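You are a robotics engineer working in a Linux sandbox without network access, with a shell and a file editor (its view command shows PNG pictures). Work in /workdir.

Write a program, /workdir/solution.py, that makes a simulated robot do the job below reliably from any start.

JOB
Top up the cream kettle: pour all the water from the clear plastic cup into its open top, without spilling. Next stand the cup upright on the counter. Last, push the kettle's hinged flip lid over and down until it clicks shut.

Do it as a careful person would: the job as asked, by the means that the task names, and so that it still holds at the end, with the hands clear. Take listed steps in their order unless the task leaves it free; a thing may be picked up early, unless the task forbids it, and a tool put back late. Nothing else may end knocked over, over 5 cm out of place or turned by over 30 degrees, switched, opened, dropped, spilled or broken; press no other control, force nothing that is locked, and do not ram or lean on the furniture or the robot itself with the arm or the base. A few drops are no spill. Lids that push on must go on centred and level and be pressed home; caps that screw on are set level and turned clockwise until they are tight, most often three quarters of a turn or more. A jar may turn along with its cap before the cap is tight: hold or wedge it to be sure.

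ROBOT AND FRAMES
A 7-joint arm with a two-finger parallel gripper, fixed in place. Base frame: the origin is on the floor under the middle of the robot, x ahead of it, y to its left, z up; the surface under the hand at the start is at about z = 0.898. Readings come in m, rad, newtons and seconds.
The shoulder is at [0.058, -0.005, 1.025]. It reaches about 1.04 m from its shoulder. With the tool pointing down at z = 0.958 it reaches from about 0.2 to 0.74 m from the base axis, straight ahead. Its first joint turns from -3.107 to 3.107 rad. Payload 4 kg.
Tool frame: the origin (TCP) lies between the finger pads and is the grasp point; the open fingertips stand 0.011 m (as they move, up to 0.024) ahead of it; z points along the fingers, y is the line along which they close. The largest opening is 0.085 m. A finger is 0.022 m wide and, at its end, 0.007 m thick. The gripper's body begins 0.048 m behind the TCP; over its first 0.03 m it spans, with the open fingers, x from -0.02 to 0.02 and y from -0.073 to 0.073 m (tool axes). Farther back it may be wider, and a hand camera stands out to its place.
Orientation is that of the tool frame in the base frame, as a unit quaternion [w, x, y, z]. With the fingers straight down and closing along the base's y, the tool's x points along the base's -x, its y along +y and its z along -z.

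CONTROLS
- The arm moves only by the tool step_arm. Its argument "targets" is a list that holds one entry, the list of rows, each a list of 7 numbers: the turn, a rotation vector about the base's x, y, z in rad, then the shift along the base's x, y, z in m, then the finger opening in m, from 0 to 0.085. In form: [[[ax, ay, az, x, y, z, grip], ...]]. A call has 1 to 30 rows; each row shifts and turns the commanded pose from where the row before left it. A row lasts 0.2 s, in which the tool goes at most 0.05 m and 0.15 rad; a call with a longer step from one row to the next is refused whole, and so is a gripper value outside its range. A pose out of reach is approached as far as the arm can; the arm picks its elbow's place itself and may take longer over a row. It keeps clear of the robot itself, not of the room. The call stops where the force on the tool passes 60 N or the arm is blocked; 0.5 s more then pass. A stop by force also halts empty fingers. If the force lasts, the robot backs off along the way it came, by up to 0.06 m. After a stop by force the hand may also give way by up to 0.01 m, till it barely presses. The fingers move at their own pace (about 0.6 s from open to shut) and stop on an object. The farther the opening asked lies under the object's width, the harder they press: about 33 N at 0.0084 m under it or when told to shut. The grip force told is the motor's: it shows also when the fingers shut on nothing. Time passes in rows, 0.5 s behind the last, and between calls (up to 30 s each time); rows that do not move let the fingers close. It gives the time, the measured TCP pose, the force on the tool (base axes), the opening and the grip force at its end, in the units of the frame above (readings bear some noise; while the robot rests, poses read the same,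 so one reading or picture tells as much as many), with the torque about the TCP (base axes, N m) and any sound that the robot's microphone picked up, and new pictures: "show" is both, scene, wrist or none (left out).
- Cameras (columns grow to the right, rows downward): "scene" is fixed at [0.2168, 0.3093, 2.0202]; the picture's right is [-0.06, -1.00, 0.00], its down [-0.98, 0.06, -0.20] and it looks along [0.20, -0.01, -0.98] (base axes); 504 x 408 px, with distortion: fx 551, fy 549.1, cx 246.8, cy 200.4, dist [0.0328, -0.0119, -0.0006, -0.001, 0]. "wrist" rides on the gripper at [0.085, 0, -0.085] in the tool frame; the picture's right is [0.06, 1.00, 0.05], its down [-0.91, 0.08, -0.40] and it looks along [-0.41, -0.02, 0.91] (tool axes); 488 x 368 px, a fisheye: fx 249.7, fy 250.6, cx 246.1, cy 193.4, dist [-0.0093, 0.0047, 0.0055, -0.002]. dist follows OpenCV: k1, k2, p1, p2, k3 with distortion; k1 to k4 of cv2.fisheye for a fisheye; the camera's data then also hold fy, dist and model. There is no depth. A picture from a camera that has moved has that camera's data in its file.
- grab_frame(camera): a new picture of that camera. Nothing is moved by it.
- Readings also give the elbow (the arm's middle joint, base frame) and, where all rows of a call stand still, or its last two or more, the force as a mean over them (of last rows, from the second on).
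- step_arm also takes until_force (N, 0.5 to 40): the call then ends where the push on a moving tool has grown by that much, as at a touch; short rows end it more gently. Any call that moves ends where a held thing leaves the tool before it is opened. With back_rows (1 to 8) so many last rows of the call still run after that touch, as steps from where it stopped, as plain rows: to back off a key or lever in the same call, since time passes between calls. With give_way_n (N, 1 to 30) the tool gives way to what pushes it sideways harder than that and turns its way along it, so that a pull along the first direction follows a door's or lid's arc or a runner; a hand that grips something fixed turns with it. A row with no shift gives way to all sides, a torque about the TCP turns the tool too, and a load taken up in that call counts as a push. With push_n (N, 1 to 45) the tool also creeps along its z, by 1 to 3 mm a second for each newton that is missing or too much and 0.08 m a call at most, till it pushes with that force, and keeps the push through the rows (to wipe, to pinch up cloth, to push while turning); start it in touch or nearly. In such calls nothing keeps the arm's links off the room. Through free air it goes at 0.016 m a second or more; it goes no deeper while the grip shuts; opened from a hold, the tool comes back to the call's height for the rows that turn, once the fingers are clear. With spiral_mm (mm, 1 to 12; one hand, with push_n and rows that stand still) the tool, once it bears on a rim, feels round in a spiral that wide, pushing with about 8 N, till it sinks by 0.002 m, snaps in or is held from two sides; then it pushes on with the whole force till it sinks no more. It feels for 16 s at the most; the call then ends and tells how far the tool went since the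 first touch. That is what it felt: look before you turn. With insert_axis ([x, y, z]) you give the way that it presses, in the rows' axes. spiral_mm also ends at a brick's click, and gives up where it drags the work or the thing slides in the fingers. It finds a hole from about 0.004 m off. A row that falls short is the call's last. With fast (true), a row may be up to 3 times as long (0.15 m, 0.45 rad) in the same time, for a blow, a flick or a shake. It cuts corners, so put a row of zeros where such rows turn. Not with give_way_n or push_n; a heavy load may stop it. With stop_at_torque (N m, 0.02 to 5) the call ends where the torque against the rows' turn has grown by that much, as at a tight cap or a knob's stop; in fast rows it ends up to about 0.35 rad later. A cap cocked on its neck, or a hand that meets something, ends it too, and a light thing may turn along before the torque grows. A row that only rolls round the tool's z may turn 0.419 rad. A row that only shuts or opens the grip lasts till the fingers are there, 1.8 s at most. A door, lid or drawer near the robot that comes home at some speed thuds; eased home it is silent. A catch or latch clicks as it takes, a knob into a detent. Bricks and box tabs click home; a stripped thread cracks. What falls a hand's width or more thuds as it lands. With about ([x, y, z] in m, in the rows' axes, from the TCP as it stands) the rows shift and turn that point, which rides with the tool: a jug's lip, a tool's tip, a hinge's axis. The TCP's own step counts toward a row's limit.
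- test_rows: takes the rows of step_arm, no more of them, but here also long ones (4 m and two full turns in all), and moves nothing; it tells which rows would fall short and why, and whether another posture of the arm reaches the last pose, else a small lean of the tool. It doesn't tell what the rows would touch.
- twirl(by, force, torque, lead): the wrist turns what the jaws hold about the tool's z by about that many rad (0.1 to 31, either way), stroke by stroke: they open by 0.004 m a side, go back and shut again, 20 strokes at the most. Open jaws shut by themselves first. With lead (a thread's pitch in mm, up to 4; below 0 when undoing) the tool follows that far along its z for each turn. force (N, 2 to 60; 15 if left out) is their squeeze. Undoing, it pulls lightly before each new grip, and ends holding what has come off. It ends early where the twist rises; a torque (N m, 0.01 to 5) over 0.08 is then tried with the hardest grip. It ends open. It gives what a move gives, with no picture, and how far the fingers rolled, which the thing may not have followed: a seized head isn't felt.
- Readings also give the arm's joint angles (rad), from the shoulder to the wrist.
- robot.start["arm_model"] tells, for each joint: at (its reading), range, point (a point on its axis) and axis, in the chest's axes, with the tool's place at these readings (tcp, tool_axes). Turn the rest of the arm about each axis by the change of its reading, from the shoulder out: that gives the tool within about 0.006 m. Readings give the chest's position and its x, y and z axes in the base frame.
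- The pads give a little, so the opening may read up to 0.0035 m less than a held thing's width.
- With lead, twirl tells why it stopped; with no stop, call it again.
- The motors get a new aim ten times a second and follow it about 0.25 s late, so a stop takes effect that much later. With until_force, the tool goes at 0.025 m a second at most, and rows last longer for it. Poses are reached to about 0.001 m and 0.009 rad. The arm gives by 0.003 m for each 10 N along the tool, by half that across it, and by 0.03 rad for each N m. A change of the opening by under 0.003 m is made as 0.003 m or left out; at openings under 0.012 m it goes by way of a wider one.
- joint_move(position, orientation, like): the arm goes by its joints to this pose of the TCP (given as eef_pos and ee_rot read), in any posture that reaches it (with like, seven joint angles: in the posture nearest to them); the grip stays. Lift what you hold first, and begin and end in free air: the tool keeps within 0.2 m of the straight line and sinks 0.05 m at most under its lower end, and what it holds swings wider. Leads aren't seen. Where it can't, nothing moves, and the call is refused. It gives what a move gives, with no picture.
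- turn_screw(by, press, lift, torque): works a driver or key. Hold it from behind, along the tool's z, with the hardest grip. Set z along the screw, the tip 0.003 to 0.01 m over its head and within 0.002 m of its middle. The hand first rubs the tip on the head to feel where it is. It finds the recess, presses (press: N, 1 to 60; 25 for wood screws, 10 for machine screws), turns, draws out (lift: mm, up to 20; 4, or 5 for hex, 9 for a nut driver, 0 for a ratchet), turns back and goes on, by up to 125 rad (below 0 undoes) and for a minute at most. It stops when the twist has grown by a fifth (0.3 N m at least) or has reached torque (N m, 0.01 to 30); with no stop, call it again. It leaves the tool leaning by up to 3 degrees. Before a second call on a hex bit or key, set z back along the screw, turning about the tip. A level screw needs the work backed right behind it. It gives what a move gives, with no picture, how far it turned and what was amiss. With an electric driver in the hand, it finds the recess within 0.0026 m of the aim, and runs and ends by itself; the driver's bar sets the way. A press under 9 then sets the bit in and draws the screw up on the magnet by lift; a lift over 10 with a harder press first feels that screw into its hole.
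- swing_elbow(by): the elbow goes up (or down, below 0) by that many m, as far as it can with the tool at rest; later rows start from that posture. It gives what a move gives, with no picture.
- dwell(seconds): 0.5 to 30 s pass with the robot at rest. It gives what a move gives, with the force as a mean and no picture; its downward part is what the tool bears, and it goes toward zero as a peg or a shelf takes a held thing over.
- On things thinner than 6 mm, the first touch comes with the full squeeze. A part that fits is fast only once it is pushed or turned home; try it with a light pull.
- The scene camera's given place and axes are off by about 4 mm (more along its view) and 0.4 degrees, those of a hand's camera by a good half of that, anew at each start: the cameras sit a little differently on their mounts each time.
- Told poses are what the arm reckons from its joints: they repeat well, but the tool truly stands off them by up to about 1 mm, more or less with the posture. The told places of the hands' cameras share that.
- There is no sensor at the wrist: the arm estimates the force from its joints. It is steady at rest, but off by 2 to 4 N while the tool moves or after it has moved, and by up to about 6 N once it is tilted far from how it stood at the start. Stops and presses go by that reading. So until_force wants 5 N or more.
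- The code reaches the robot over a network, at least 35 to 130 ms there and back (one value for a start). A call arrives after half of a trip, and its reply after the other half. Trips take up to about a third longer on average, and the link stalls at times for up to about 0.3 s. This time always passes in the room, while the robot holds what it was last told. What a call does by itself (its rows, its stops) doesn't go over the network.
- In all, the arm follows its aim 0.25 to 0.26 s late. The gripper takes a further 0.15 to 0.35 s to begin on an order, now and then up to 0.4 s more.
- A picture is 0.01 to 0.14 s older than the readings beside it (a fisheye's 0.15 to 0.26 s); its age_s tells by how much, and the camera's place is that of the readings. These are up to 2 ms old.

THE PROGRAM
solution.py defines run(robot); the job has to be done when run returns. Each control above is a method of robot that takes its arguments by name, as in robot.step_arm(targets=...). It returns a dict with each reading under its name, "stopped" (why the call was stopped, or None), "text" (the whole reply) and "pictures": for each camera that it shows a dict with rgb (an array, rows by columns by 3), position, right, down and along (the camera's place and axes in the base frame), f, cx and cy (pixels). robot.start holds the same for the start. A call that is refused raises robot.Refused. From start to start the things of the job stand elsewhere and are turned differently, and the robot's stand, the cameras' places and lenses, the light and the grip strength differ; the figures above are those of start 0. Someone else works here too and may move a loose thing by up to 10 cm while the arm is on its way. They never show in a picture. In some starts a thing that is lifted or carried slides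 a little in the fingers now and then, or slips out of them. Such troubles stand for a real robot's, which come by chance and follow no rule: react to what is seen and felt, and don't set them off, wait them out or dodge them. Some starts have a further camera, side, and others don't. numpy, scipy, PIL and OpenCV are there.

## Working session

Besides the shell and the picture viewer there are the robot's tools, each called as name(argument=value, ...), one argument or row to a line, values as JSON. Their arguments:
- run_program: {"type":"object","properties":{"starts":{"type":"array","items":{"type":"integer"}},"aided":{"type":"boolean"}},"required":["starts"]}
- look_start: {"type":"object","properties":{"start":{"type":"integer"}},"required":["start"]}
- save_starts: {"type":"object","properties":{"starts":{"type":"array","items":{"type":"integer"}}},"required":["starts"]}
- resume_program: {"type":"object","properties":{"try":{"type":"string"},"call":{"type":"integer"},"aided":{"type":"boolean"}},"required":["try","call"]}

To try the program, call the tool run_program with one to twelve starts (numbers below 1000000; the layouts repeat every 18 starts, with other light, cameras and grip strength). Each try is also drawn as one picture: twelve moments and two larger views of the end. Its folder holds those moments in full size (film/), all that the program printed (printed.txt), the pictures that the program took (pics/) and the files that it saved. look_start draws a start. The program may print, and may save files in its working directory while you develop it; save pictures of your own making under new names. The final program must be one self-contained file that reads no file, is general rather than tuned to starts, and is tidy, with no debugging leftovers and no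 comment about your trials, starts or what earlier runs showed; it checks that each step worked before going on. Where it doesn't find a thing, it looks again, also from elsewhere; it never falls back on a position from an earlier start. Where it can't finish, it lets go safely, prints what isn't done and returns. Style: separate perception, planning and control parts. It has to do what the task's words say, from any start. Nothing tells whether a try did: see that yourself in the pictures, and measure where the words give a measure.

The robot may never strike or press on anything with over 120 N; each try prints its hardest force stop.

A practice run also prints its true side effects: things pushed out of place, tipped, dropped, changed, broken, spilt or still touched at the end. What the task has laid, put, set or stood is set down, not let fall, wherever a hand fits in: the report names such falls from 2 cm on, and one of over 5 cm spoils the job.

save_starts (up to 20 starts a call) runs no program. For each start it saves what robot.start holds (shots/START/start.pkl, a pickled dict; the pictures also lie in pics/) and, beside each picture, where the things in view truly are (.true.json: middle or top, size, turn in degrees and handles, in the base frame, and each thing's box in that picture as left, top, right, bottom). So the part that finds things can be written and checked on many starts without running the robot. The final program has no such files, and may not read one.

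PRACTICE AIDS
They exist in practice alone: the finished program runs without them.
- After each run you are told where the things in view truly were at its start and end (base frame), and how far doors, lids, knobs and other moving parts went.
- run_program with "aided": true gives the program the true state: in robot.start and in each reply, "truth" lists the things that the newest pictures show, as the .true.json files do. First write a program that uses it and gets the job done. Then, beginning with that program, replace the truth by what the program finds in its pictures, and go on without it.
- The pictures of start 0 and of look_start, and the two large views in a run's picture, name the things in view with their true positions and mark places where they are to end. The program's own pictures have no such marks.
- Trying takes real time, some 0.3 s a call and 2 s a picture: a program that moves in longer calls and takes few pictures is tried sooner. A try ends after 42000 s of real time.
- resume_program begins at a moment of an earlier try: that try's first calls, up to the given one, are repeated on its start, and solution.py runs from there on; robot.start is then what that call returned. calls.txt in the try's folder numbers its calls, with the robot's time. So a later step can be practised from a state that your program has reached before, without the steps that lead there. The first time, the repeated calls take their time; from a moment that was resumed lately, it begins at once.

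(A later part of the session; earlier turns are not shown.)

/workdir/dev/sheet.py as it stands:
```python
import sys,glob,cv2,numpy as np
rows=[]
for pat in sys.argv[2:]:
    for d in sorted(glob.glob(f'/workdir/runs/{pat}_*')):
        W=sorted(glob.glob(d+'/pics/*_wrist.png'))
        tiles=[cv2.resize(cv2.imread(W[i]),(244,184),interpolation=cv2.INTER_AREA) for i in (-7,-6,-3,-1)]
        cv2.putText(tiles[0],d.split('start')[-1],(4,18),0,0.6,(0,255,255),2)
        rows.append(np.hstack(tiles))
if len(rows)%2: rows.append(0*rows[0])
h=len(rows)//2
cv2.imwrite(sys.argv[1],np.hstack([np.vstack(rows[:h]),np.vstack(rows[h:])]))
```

View /workdir/dev/sheet_b.png

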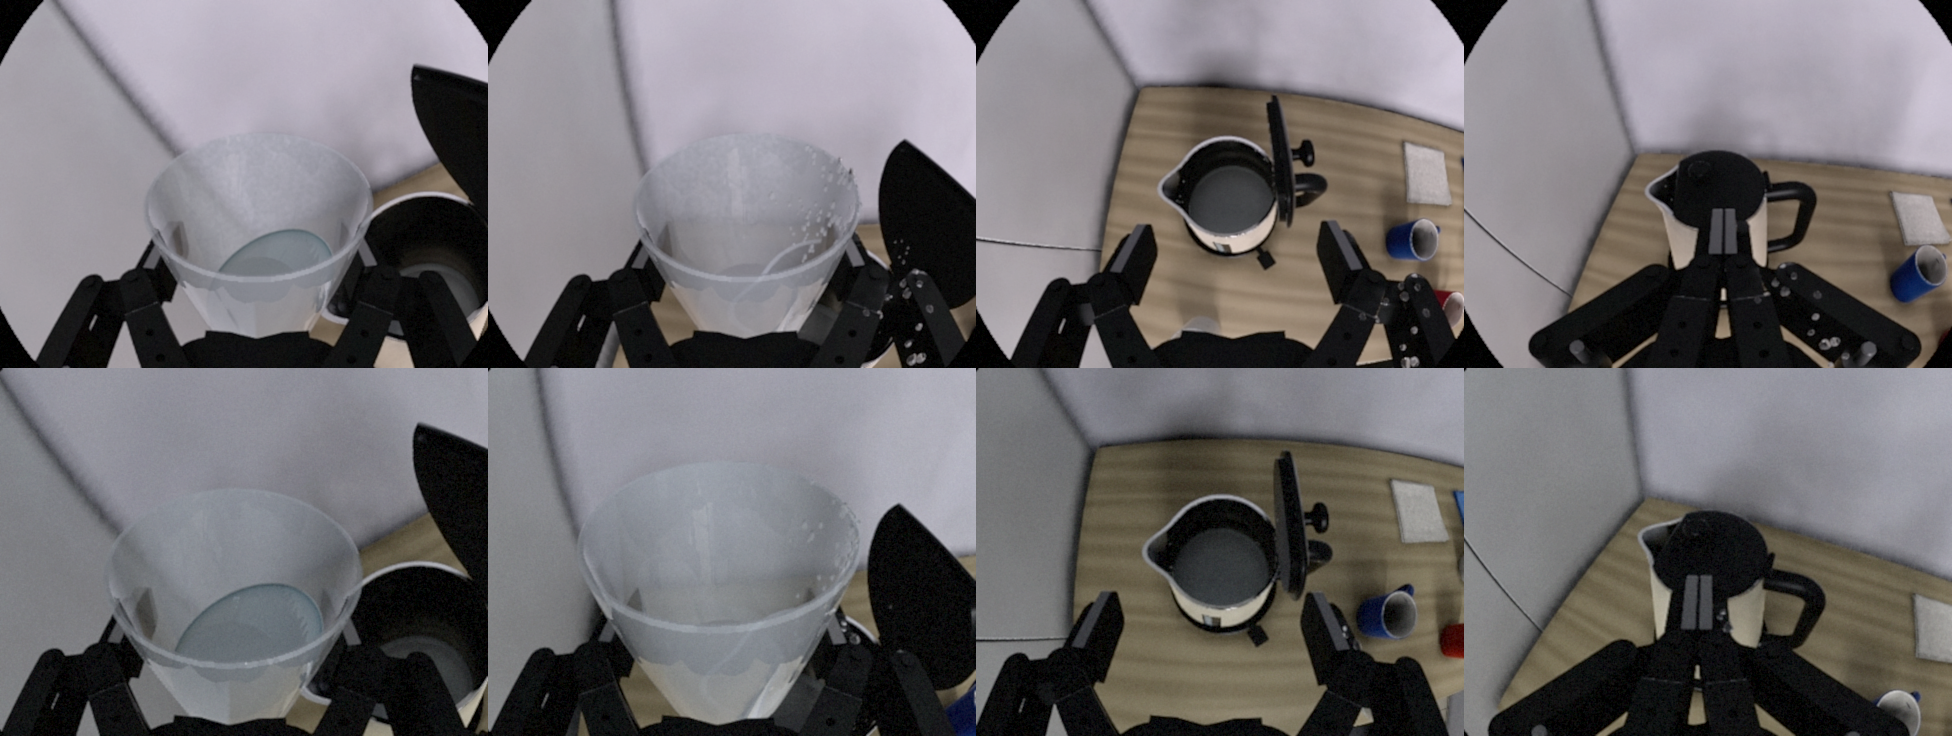

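View /workdir/runs/024_start229192/film.png

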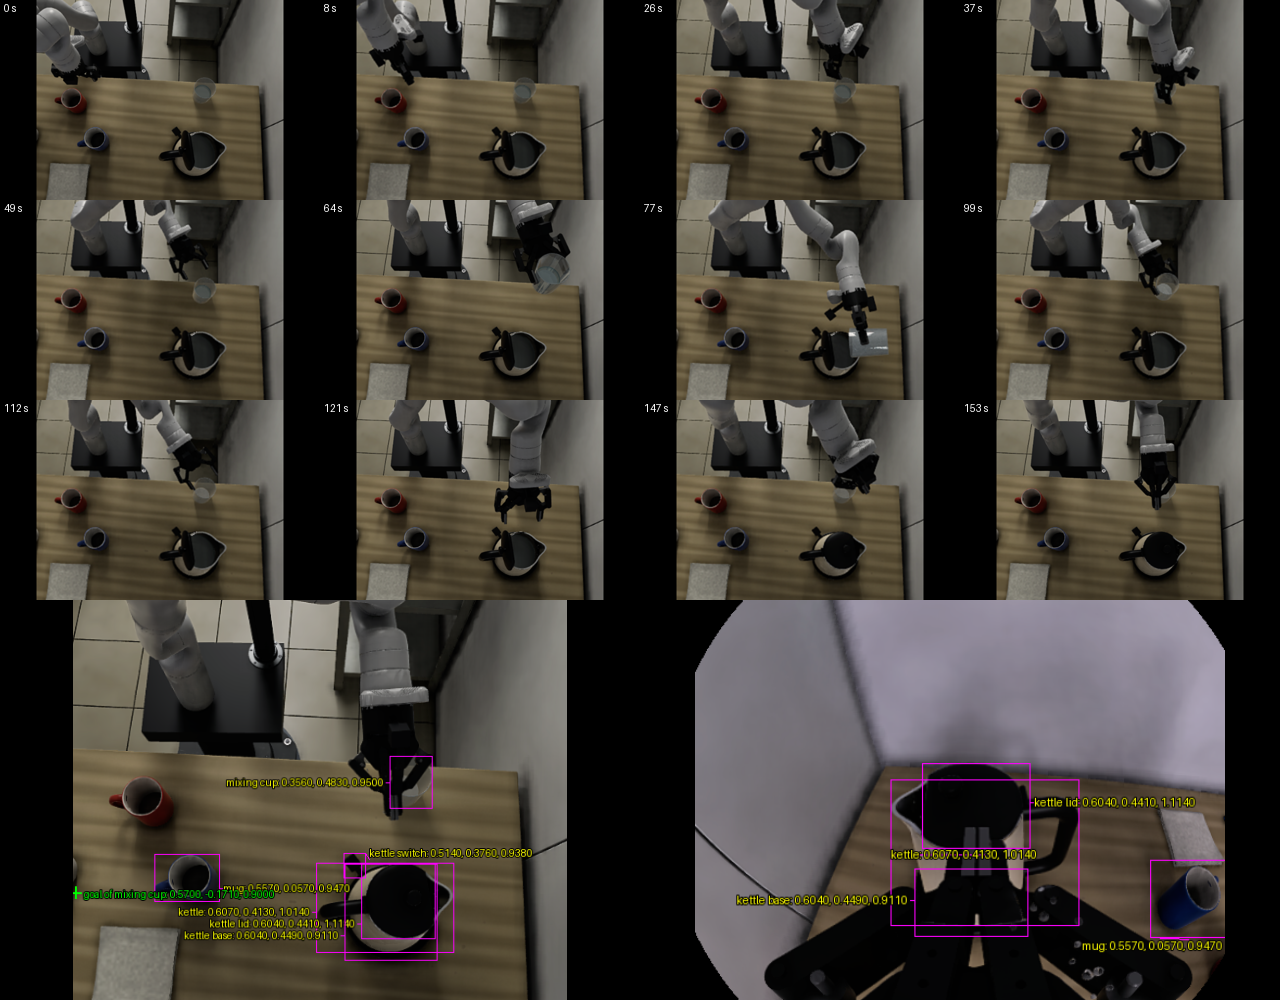

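run_program(
  starts=[219320,394636,382825,141980,106449,653565,922223,310725],
)

```text
start 219320: the program ran to its end; ended at 161 s after 92 calls; force stops 0; side effects: none; picture: runs/025_start219320/film.png
truly, at the start (base frame, m): mixing cup middle [0.342, 0.12, 0.941], turned -40.0 degrees; kettle middle [0.548, 0.381, 1.005], turned -103.0 degrees; break counter top [0.566, -0.185, 0.891], turned -87.0 degrees; kettle lid middle [0.544, 0.359, 1.164], turned to 82.0 degrees (shut 0.0, open 82.0); mug middle [0.419, -0.02, 0.939], turned -70.0 degrees; mug middle [0.527, 0.13, 0.939], turned -123.0 degrees; mug middle [0.491, -0.24, 0.939], turned -130.0 degrees; tea towel middle [0.699, -0.038, 0.894], its own corners [[0.619, 0.035, 0.892], [0.619, 0.028, 0.894], [0.623, 0.029, 0.896], [0.626, 0.032, 0.898]], 27% lying open; kettle switch middle [0.449, 0.379, 0.929], turned to 0.0 degrees (shut 0.0, open 14.0)
truly, at the end (base frame, m): mixing cup middle [0.342, 0.12, 0.941], turned -40.0 degrees; kettle middle [0.548, 0.381, 1.005], turned -103.0 degrees; break counter top [0.566, -0.185, 0.891], turned -87.0 degrees; kettle lid middle [0.555, 0.408, 1.106], turned to -0.0 degrees (shut 0.0, open 82.0); kettle switch middle [0.449, 0.379, 0.929], turned to 0.0 degrees (shut 0.0, open 14.0); kettle base middle [0.559, 0.414, 0.903], turned -95.0 degrees; mug middle [0.527, 0.13, 0.939], turned -123.0 degrees; mug middle [0.419, -0.02, 0.939], turned -70.0 degrees
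truly, parts that move: kettle lid turns from 0 (shut) to 82 (open) degrees: 82 at the start, -0 to 82 on the way, -0 at the end; kettle switch turns from 0 (shut) to 14 (open) degrees: 0 at the start, 0 to 0 on the way, 0 at the end; spare glove drawer slides from 0 (shut) to 376 (open) mm: 0 at the start, 0 to 0 on the way, 0 at the end
Done: water poured, cup stood on the counter, lid shut.

start 394636: the program ran to its end; ended at 185 s after 97 calls; force stops 0; side effects: none; picture: runs/025_start394636/film.png
truly, at the start (base frame, m): mixing cup middle [0.339, 0.234, 0.95], turned -107.0 degrees; kettle middle [0.588, 0.326, 1.014], turned -95.0 degrees; break counter top [0.52, -0.233, 0.9], turned -96.0 degrees; kettle lid middle [0.587, 0.304, 1.173], turned to 81.8 degrees (shut 0.0, open 82.0); mug middle [0.404, 0.058, 0.948], turned -71.0 degrees; mug middle [0.35, -0.123, 0.948], turned -127.0 degrees; mug middle [0.466, -0.312, 0.948], turned -112.0 degrees; kettle switch middle [0.49, 0.31, 0.938], turned to 0.0 degrees (shut 0.0, open 14.0); tea towel middle [0.673, -0.107, 0.903], its own corners [[0.605, -0.023, 0.901], [0.604, -0.03, 0.903], [0.608, -0.029, 0.904], [0.612, -0.027, 0.907]], 27% lying open
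truly, at the end (base frame, m): mixing cup middle [0.342, 0.234, 0.95], turned -113.0 degrees; kettle middle [0.588, 0.326, 1.014], turned -95.0 degrees; break counter top [0.52, -0.233, 0.9], turned -96.0 degrees; kettle lid middle [0.591, 0.354, 1.115], turned to -0.0 degrees (shut 0.0, open 82.0); kettle switch middle [0.49, 0.31, 0.938], turned to 0.0 degrees (shut 0.0, open 14.0); kettle base middle [0.592, 0.362, 0.912], turned -94.0 degrees; mug middle [0.404, 0.058, 0.948], turned -71.0 degrees
truly, parts that move: kettle lid turns from 0 (shut) to 82 (open) degrees: 81.8 at the start, -0 to 81.8 on the way, -0 at the end; kettle switch turns from 0 (shut) to 14 (open) degrees: 0 at the start, 0 to 0 on the way, 0 at the end; spare glove drawer slides from 0 (shut) to 376 (open) mm: 0 at the start, 0 to 0 on the way, 0 at the end
Done: water poured, cup stood on the counter, lid shut.

start 382825: the program ran to its end; ended at 159 s after 85 calls; force stops 0; side effects: none; picture: runs/025_start382825/film.png
truly, at the start (base frame, m): mixing cup middle [0.401, 0.304, 0.943], turned -133.0 degrees; kettle middle [0.606, 0.361, 1.007], turned -110.0 degrees; break counter top [0.569, -0.213, 0.893], turned -94.0 degrees; kettle lid middle [0.599, 0.34, 1.165], turned to 82.0 degrees (shut 0.0, open 82.0); mug middle [0.506, 0.017, 0.94], turned -69.0 degrees; mug middle [0.401, -0.22, 0.94], turned -29.0 degrees; mug middle [0.491, -0.325, 0.94], turned -142.0 degrees; tea towel middle [0.718, -0.084, 0.896], its own corners [[0.648, -0.002, 0.894], [0.647, -0.008, 0.895], [0.651, -0.008, 0.897], [0.655, -0.005, 0.899]], 27% lying open; kettle switch middle [0.507, 0.372, 0.931], turned to 0.0 degrees (shut 0.0, open 14.0)
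truly, at the end (base frame, m): mixing cup middle [0.402, 0.304, 0.943], turned -132.0 degrees; kettle middle [0.606, 0.361, 1.007], turned -110.0 degrees; break counter top [0.569, -0.213, 0.893], turned -94.0 degrees; kettle lid middle [0.617, 0.387, 1.107], turned to -0.0 degrees (shut 0.0, open 82.0); kettle switch middle [0.507, 0.372, 0.931], turned to 0.0 degrees (shut 0.0, open 14.0); kettle base middle [0.621, 0.389, 0.904], turned -102.0 degrees; mug middle [0.506, 0.017, 0.94], turned -69.0 degrees
truly, parts that move: kettle lid turns from 0 (shut) to 82 (open) degrees: 82 at the start, -0 to 82 on the way, -0 at the end; kettle switch turns from 0 (shut) to 14 (open) degrees: 0 at the start, 0 to 0 on the way, 0 at the end; spare glove drawer slides from 0 (shut) to 376 (open) mm: 0 at the start, 0 to 0 on the way, 0 at the end; towel drawer slides from 0 (shut) to 376 (open) mm: 0 at the start, 0 to 0 on the way, 0 at the end
Done: water poured, cup stood on the counter, lid shut.

start 141980: the program ran to its end; ended at 157 s after 86 calls; force stops 0; side effects: none; picture: runs/025_start141980/film.png
truly, at the start (base frame, m): mixing cup middle [0.348, 0.308, 0.94], turned 43.0 degrees; kettle middle [0.564, 0.38, 1.004], turned -81.0 degrees; break counter top [0.552, -0.189, 0.89], turned -90.0 degrees; kettle lid middle [0.568, 0.359, 1.163], turned to 81.8 degrees (shut 0.0, open 82.0); mug middle [0.432, -0.042, 0.938], turned -90.0 degrees; mug middle [0.454, 0.163, 0.938], turned -143.0 degrees; tea towel middle [0.691, -0.048, 0.893], its own corners [[0.615, 0.028, 0.891], [0.614, 0.022, 0.893], [0.618, 0.022, 0.895], [0.622, 0.025, 0.897]], 27% lying open; mug middle [0.516, -0.221, 0.938], turned -113.0 degrees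; kettle switch middle [0.473, 0.342, 0.928], turned to 0.0 degrees (shut 0.0, open 14.0); kettle base middle [0.559, 0.406, 0.902], turned -74.0 degrees
truly, at the end (base frame, m): mixing cup middle [0.35, 0.309, 0.94], turned 42.0 degrees; kettle middle [0.564, 0.38, 1.004], turned -81.0 degrees; break counter top [0.552, -0.189, 0.89], turned -90.0 degrees; kettle lid middle [0.561, 0.408, 1.105], turned to -0.0 degrees (shut 0.0, open 82.0); kettle switch middle [0.473, 0.342, 0.928], turned to 0.0 degrees (shut 0.0, open 14.0); kettle base middle [0.559, 0.406, 0.902], turned -74.0 degrees; mug middle [0.454, 0.163, 0.938], turned -143.0 degrees
truly, parts that move: kettle lid turns from 0 (shut) to 82 (open) degrees: 81.8 at the start, -0 to 81.8 on the way, -0 at the end; kettle switch turns from 0 (shut) to 14 (open) degrees: 0 at the start, 0 to 0 on the way, 0 at the end; spare glove drawer slides from 0 (shut) to 376 (open) mm: 0 at the start, 0 to 0 on the way, 0 at the end
Done: water poured, cup stood on the counter, lid shut.

start 106449: the program ran to its end; ended at 161 s after 86 calls; force stops 0; side effects: none; picture: runs/025_start106449/film.png
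truly, at the start (base frame, m): mixing cup middle [0.118, 0.527, 0.942], turned 104.0 degrees; kettle middle [0.295, 0.63, 1.006], turned -57.0 degrees; break counter top [0.641, 0.173, 0.892], turned -52.0 degrees; kettle lid middle [0.308, 0.612, 1.164], turned to 82.0 degrees (shut 0.0, open 82.0); mug middle [0.468, 0.209, 0.939], turned -12.0 degrees; mug middle [0.608, 0.206, 0.939], turned -99.0 degrees; mug middle [0.433, 0.4, 0.939], turned -50.0 degrees; tea towel middle [0.813, 0.181, 0.895], its own corners [[0.705, 0.185, 0.893], [0.709, 0.18, 0.895], [0.711, 0.183, 0.896], [0.712, 0.188, 0.898]], 27% lying open; tea towel middle [0.664, 0.37, 0.895], its own corners [[0.557, 0.383, 0.893], [0.56, 0.377, 0.895], [0.563, 0.38, 0.896], [0.564, 0.385, 0.898]], 27% lying open
truly, at the end (base frame, m): mixing cup middle [0.119, 0.526, 0.942], turned 104.0 degrees; kettle middle [0.295, 0.63, 1.006], turned -57.0 degrees; break counter top [0.641, 0.173, 0.892], turned -52.0 degrees; kettle lid middle [0.28, 0.653, 1.107], turned to -0.0 degrees (shut 0.0, open 82.0); kettle switch middle [0.228, 0.557, 0.93], turned to 0.0 degrees (shut 0.0, open 14.0); kettle base middle [0.28, 0.658, 0.903], turned -55.0 degrees; mug middle [0.433, 0.4, 0.939], turned -50.0 degrees; spare glove drawer middle [0.202, 0.565, 0.731], slid to 0.0 (shut 0.0, open 0.376)
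truly, parts that move: kettle lid turns from 0 (shut) to 82 (open) degrees: 82 at the start, -0 to 82 on the way, -0 at the end; kettle switch turns from 0 (shut) to 14 (open) degrees: 0 at the start, 0 to 0 on the way, 0 at the end; spare glove drawer slides from 0 (shut) to 376 (open) mm: 0 at the start, 0 to 0 on the way, 0 at the end; towel drawer slides from 0 (shut) to 376 (open) mm: 0 at the start, 0 to 0 on the way, 0 at the end
Done: water poured, cup stood on the counter, lid shut.

start 653565: the program ran to its end; ended at 158 s after 88 calls; force stops 0; side effects: none; picture: runs/025_start653565/film.png
truly, at the start (base frame, m): mixing cup middle [0.367, 0.419, 0.95], turned -19.0 degrees; kettle middle [0.56, 0.442, 1.014], turned -75.0 degrees; break counter top [0.589, -0.12, 0.9], turned -86.0 degrees; kettle lid middle [0.566, 0.422, 1.172], turned to 82.0 degrees (shut 0.0, open 82.0); mug middle [0.537, 0.131, 0.947], turned -153.0 degrees; mug middle [0.408, -0.122, 0.947], turned -126.0 degrees; tea towel middle [0.719, 0.029, 0.902], its own corners [[0.638, 0.101, 0.9], [0.637, 0.094, 0.902], [0.641, 0.095, 0.904], [0.645, 0.098, 0.906]], 27% lying open; kettle switch middle [0.473, 0.394, 0.938], turned to 0.0 degrees (shut 0.0, open 14.0); mug middle [0.511, -0.25, 0.947], turned -82.0 degrees; tea towel middle [0.735, -0.21, 0.902], its own corners [[0.648, -0.146, 0.9], [0.648, -0.153, 0.902], [0.652, -0.151, 0.904], [0.656, -0.148, 0.906]], 27% lying open
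truly, at the end (base frame, m): mixing cup middle [0.368, 0.419, 0.95], turned -30.0 degrees; kettle middle [0.56, 0.442, 1.013], turned -75.0 degrees; break counter top [0.589, -0.12, 0.9], turned -86.0 degrees; kettle lid middle [0.553, 0.47, 1.114], turned to -0.0 degrees (shut 0.0, open 82.0); kettle switch middle [0.473, 0.394, 0.938], turned to 0.0 degrees (shut 0.0, open 14.0); kettle base middle [0.549, 0.478, 0.911], turned -81.0 degrees; mug middle [0.537, 0.131, 0.947], turned -153.0 degrees
truly, parts that move: kettle lid turns from 0 (shut) to 82 (open) degrees: 82 at the start, -0 to 82 on the way, -0 at the end; kettle switch turns from 0 (shut) to 14 (open) degrees: 0 at the start, 0 to 0 on the way, 0 at the end; spare glove drawer slides from 0 (shut) to 376 (open) mm: 0 at the start, 0 to 0 on the way, 0 at the end; towel drawer slides from 0 (shut) to 376 (open) mm: 0 at the start, 0 to 0 on the way, 0 at the end
Done: water poured, cup stood on the counter, lid shut.

start 922223: the program ran to its end; ended at 165 s after 91 calls; force stops 0; side effects: none; picture: runs/025_start922223/film.png
truly, at the start (base frame, m): mixing cup middle [0.358, 0.181, 0.949], turned 54.0 degrees; kettle middle [0.58, 0.304, 1.013], turned -78.0 degrees; break counter top [0.519, -0.264, 0.899], turned -95.0 degrees; kettle lid middle [0.585, 0.283, 1.171], turned to 82.0 degrees (shut 0.0, open 82.0); mug middle [0.493, -0.032, 0.946], turned -150.0 degrees; mug middle [0.352, -0.21, 0.946], turned -145.0 degrees; mug middle [0.472, -0.262, 0.946], turned -89.0 degrees; tea towel middle [0.671, -0.138, 0.902], its own corners [[0.603, -0.054, 0.9], [0.601, -0.061, 0.902], [0.605, -0.061, 0.903], [0.61, -0.058, 0.905]], 27% lying open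; kettle switch middle [0.49, 0.261, 0.937], turned to 0.0 degrees (shut 0.0, open 14.0); kettle base middle [0.575, 0.33, 0.91], turned -81.0 degrees
truly, at the end (base frame, m): mixing cup middle [0.358, 0.181, 0.949], turned 55.0 degrees; kettle middle [0.58, 0.304, 1.013], turned -78.0 degrees; break counter top [0.519, -0.264, 0.899], turned -95.0 degrees; kettle lid middle [0.575, 0.332, 1.114], turned to -0.0 degrees (shut 0.0, open 82.0); kettle switch middle [0.49, 0.261, 0.937], turned to 0.0 degrees (shut 0.0, open 14.0); kettle base middle [0.575, 0.33, 0.91], turned -81.0 degrees; mug middle [0.493, -0.032, 0.946], turned -150.0 degrees
truly, parts that move: kettle lid turns from 0 (shut) to 82 (open) degrees: 82 at the start, -0 to 82 on the way, -0 at the end; kettle switch turns from 0 (shut) to 14 (open) degrees: 0 at the start, 0 to 0 on the way, 0 at the end; spare glove drawer slides from 0 (shut) to 376 (open) mm: 0 at the start, 0 to 0 on the way, 0 at the end
Done: water poured, cup stood on the counter, lid shut.

start 310725: the program ran to its end; ended at 164 s after 86 calls; force stops 0; side effects: none; picture: runs/025_start310725/film.png
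truly, at the start (base frame, m): mixing cup middle [0.341, 0.101, 0.952], turned -109.0 degrees; kettle middle [0.551, 0.361, 1.016], turned -109.0 degrees; break counter top [0.549, -0.202, 0.902], turned -90.0 degrees; kettle lid middle [0.544, 0.34, 1.175], turned to 82.0 degrees (shut 0.0, open 82.0); mug middle [0.496, -0.179, 0.95], turned -66.0 degrees; tea towel middle [0.689, -0.062, 0.905], its own corners [[0.613, 0.015, 0.903], [0.612, 0.008, 0.905], [0.616, 0.009, 0.907], [0.62, 0.012, 0.909]], 27% lying open; mug middle [0.466, -0.344, 0.95], turned -79.0 degrees; kettle switch middle [0.452, 0.369, 0.94], turned to 0.0 degrees (shut 0.0, open 14.0)
truly, at the end (base frame, m): mixing cup middle [0.34, 0.101, 0.952], turned -109.0 degrees; kettle middle [0.551, 0.361, 1.016], turned -109.0 degrees; kettle lid middle [0.56, 0.387, 1.117], turned to -0.0 degrees (shut 0.0, open 82.0); kettle switch middle [0.452, 0.369, 0.94], turned to 0.0 degrees (shut 0.0, open 14.0); kettle base middle [0.557, 0.392, 0.914], turned -92.0 degrees
truly, parts that move: kettle lid turns from 0 (shut) to 82 (open) degrees: 82 at the start, -0 to 82 on the way, -0 at the end; kettle switch turns from 0 (shut) to 14 (open) degrees: 0 at the start, 0 to 0 on the way, 0 at the end; spare glove drawer slides from 0 (shut) to 376 (open) mm: 0 at the start, 0 to 0 on the way, 0 at the end
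Done: water poured, cup stood on the counter, lid shut.
```

```bash
cd /workdir && python3 dev/sheet.py dev/sheet_c.png 025 && cmp solution.py runs/025_start310725/solution.py && echo "solution.py is the tested file"; grep -nE "open\(|pickle|imread|imwrite|truth|Spy" solution.py; grep -n "print(" solution.py
```

```text
solution.py is the tested file
1055:            print(f"Setback: {trouble}")
1351:    print("Not done: " + "; ".join(undone) if undone else "Done: water poured, cup stood on the counter, lid shut.")
```

View /workdir/dev/sheet_c.png

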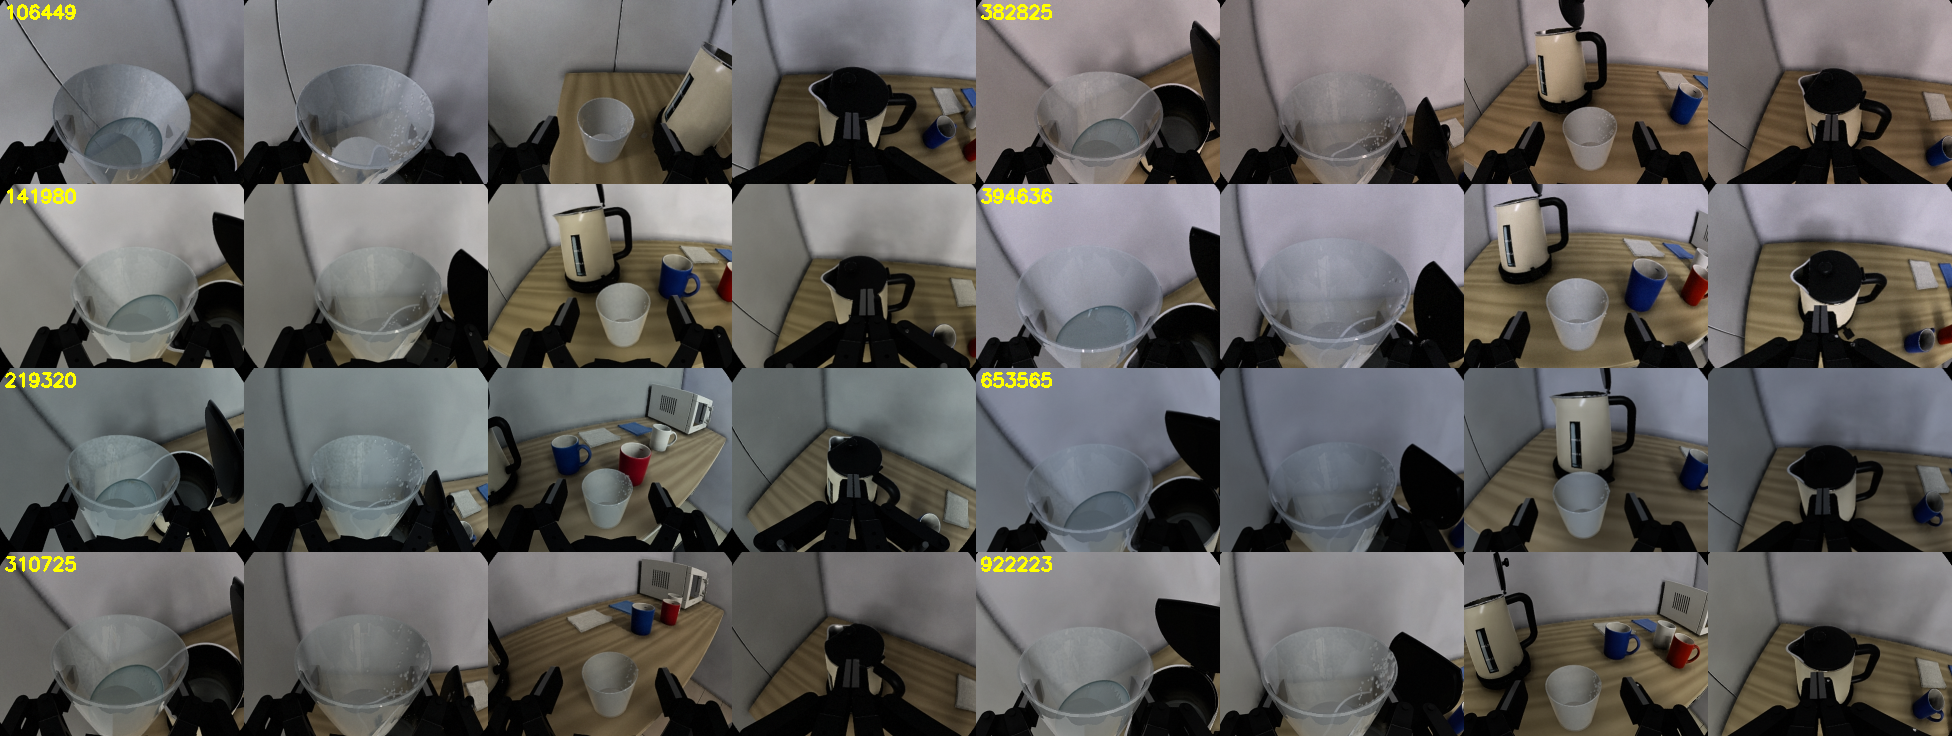

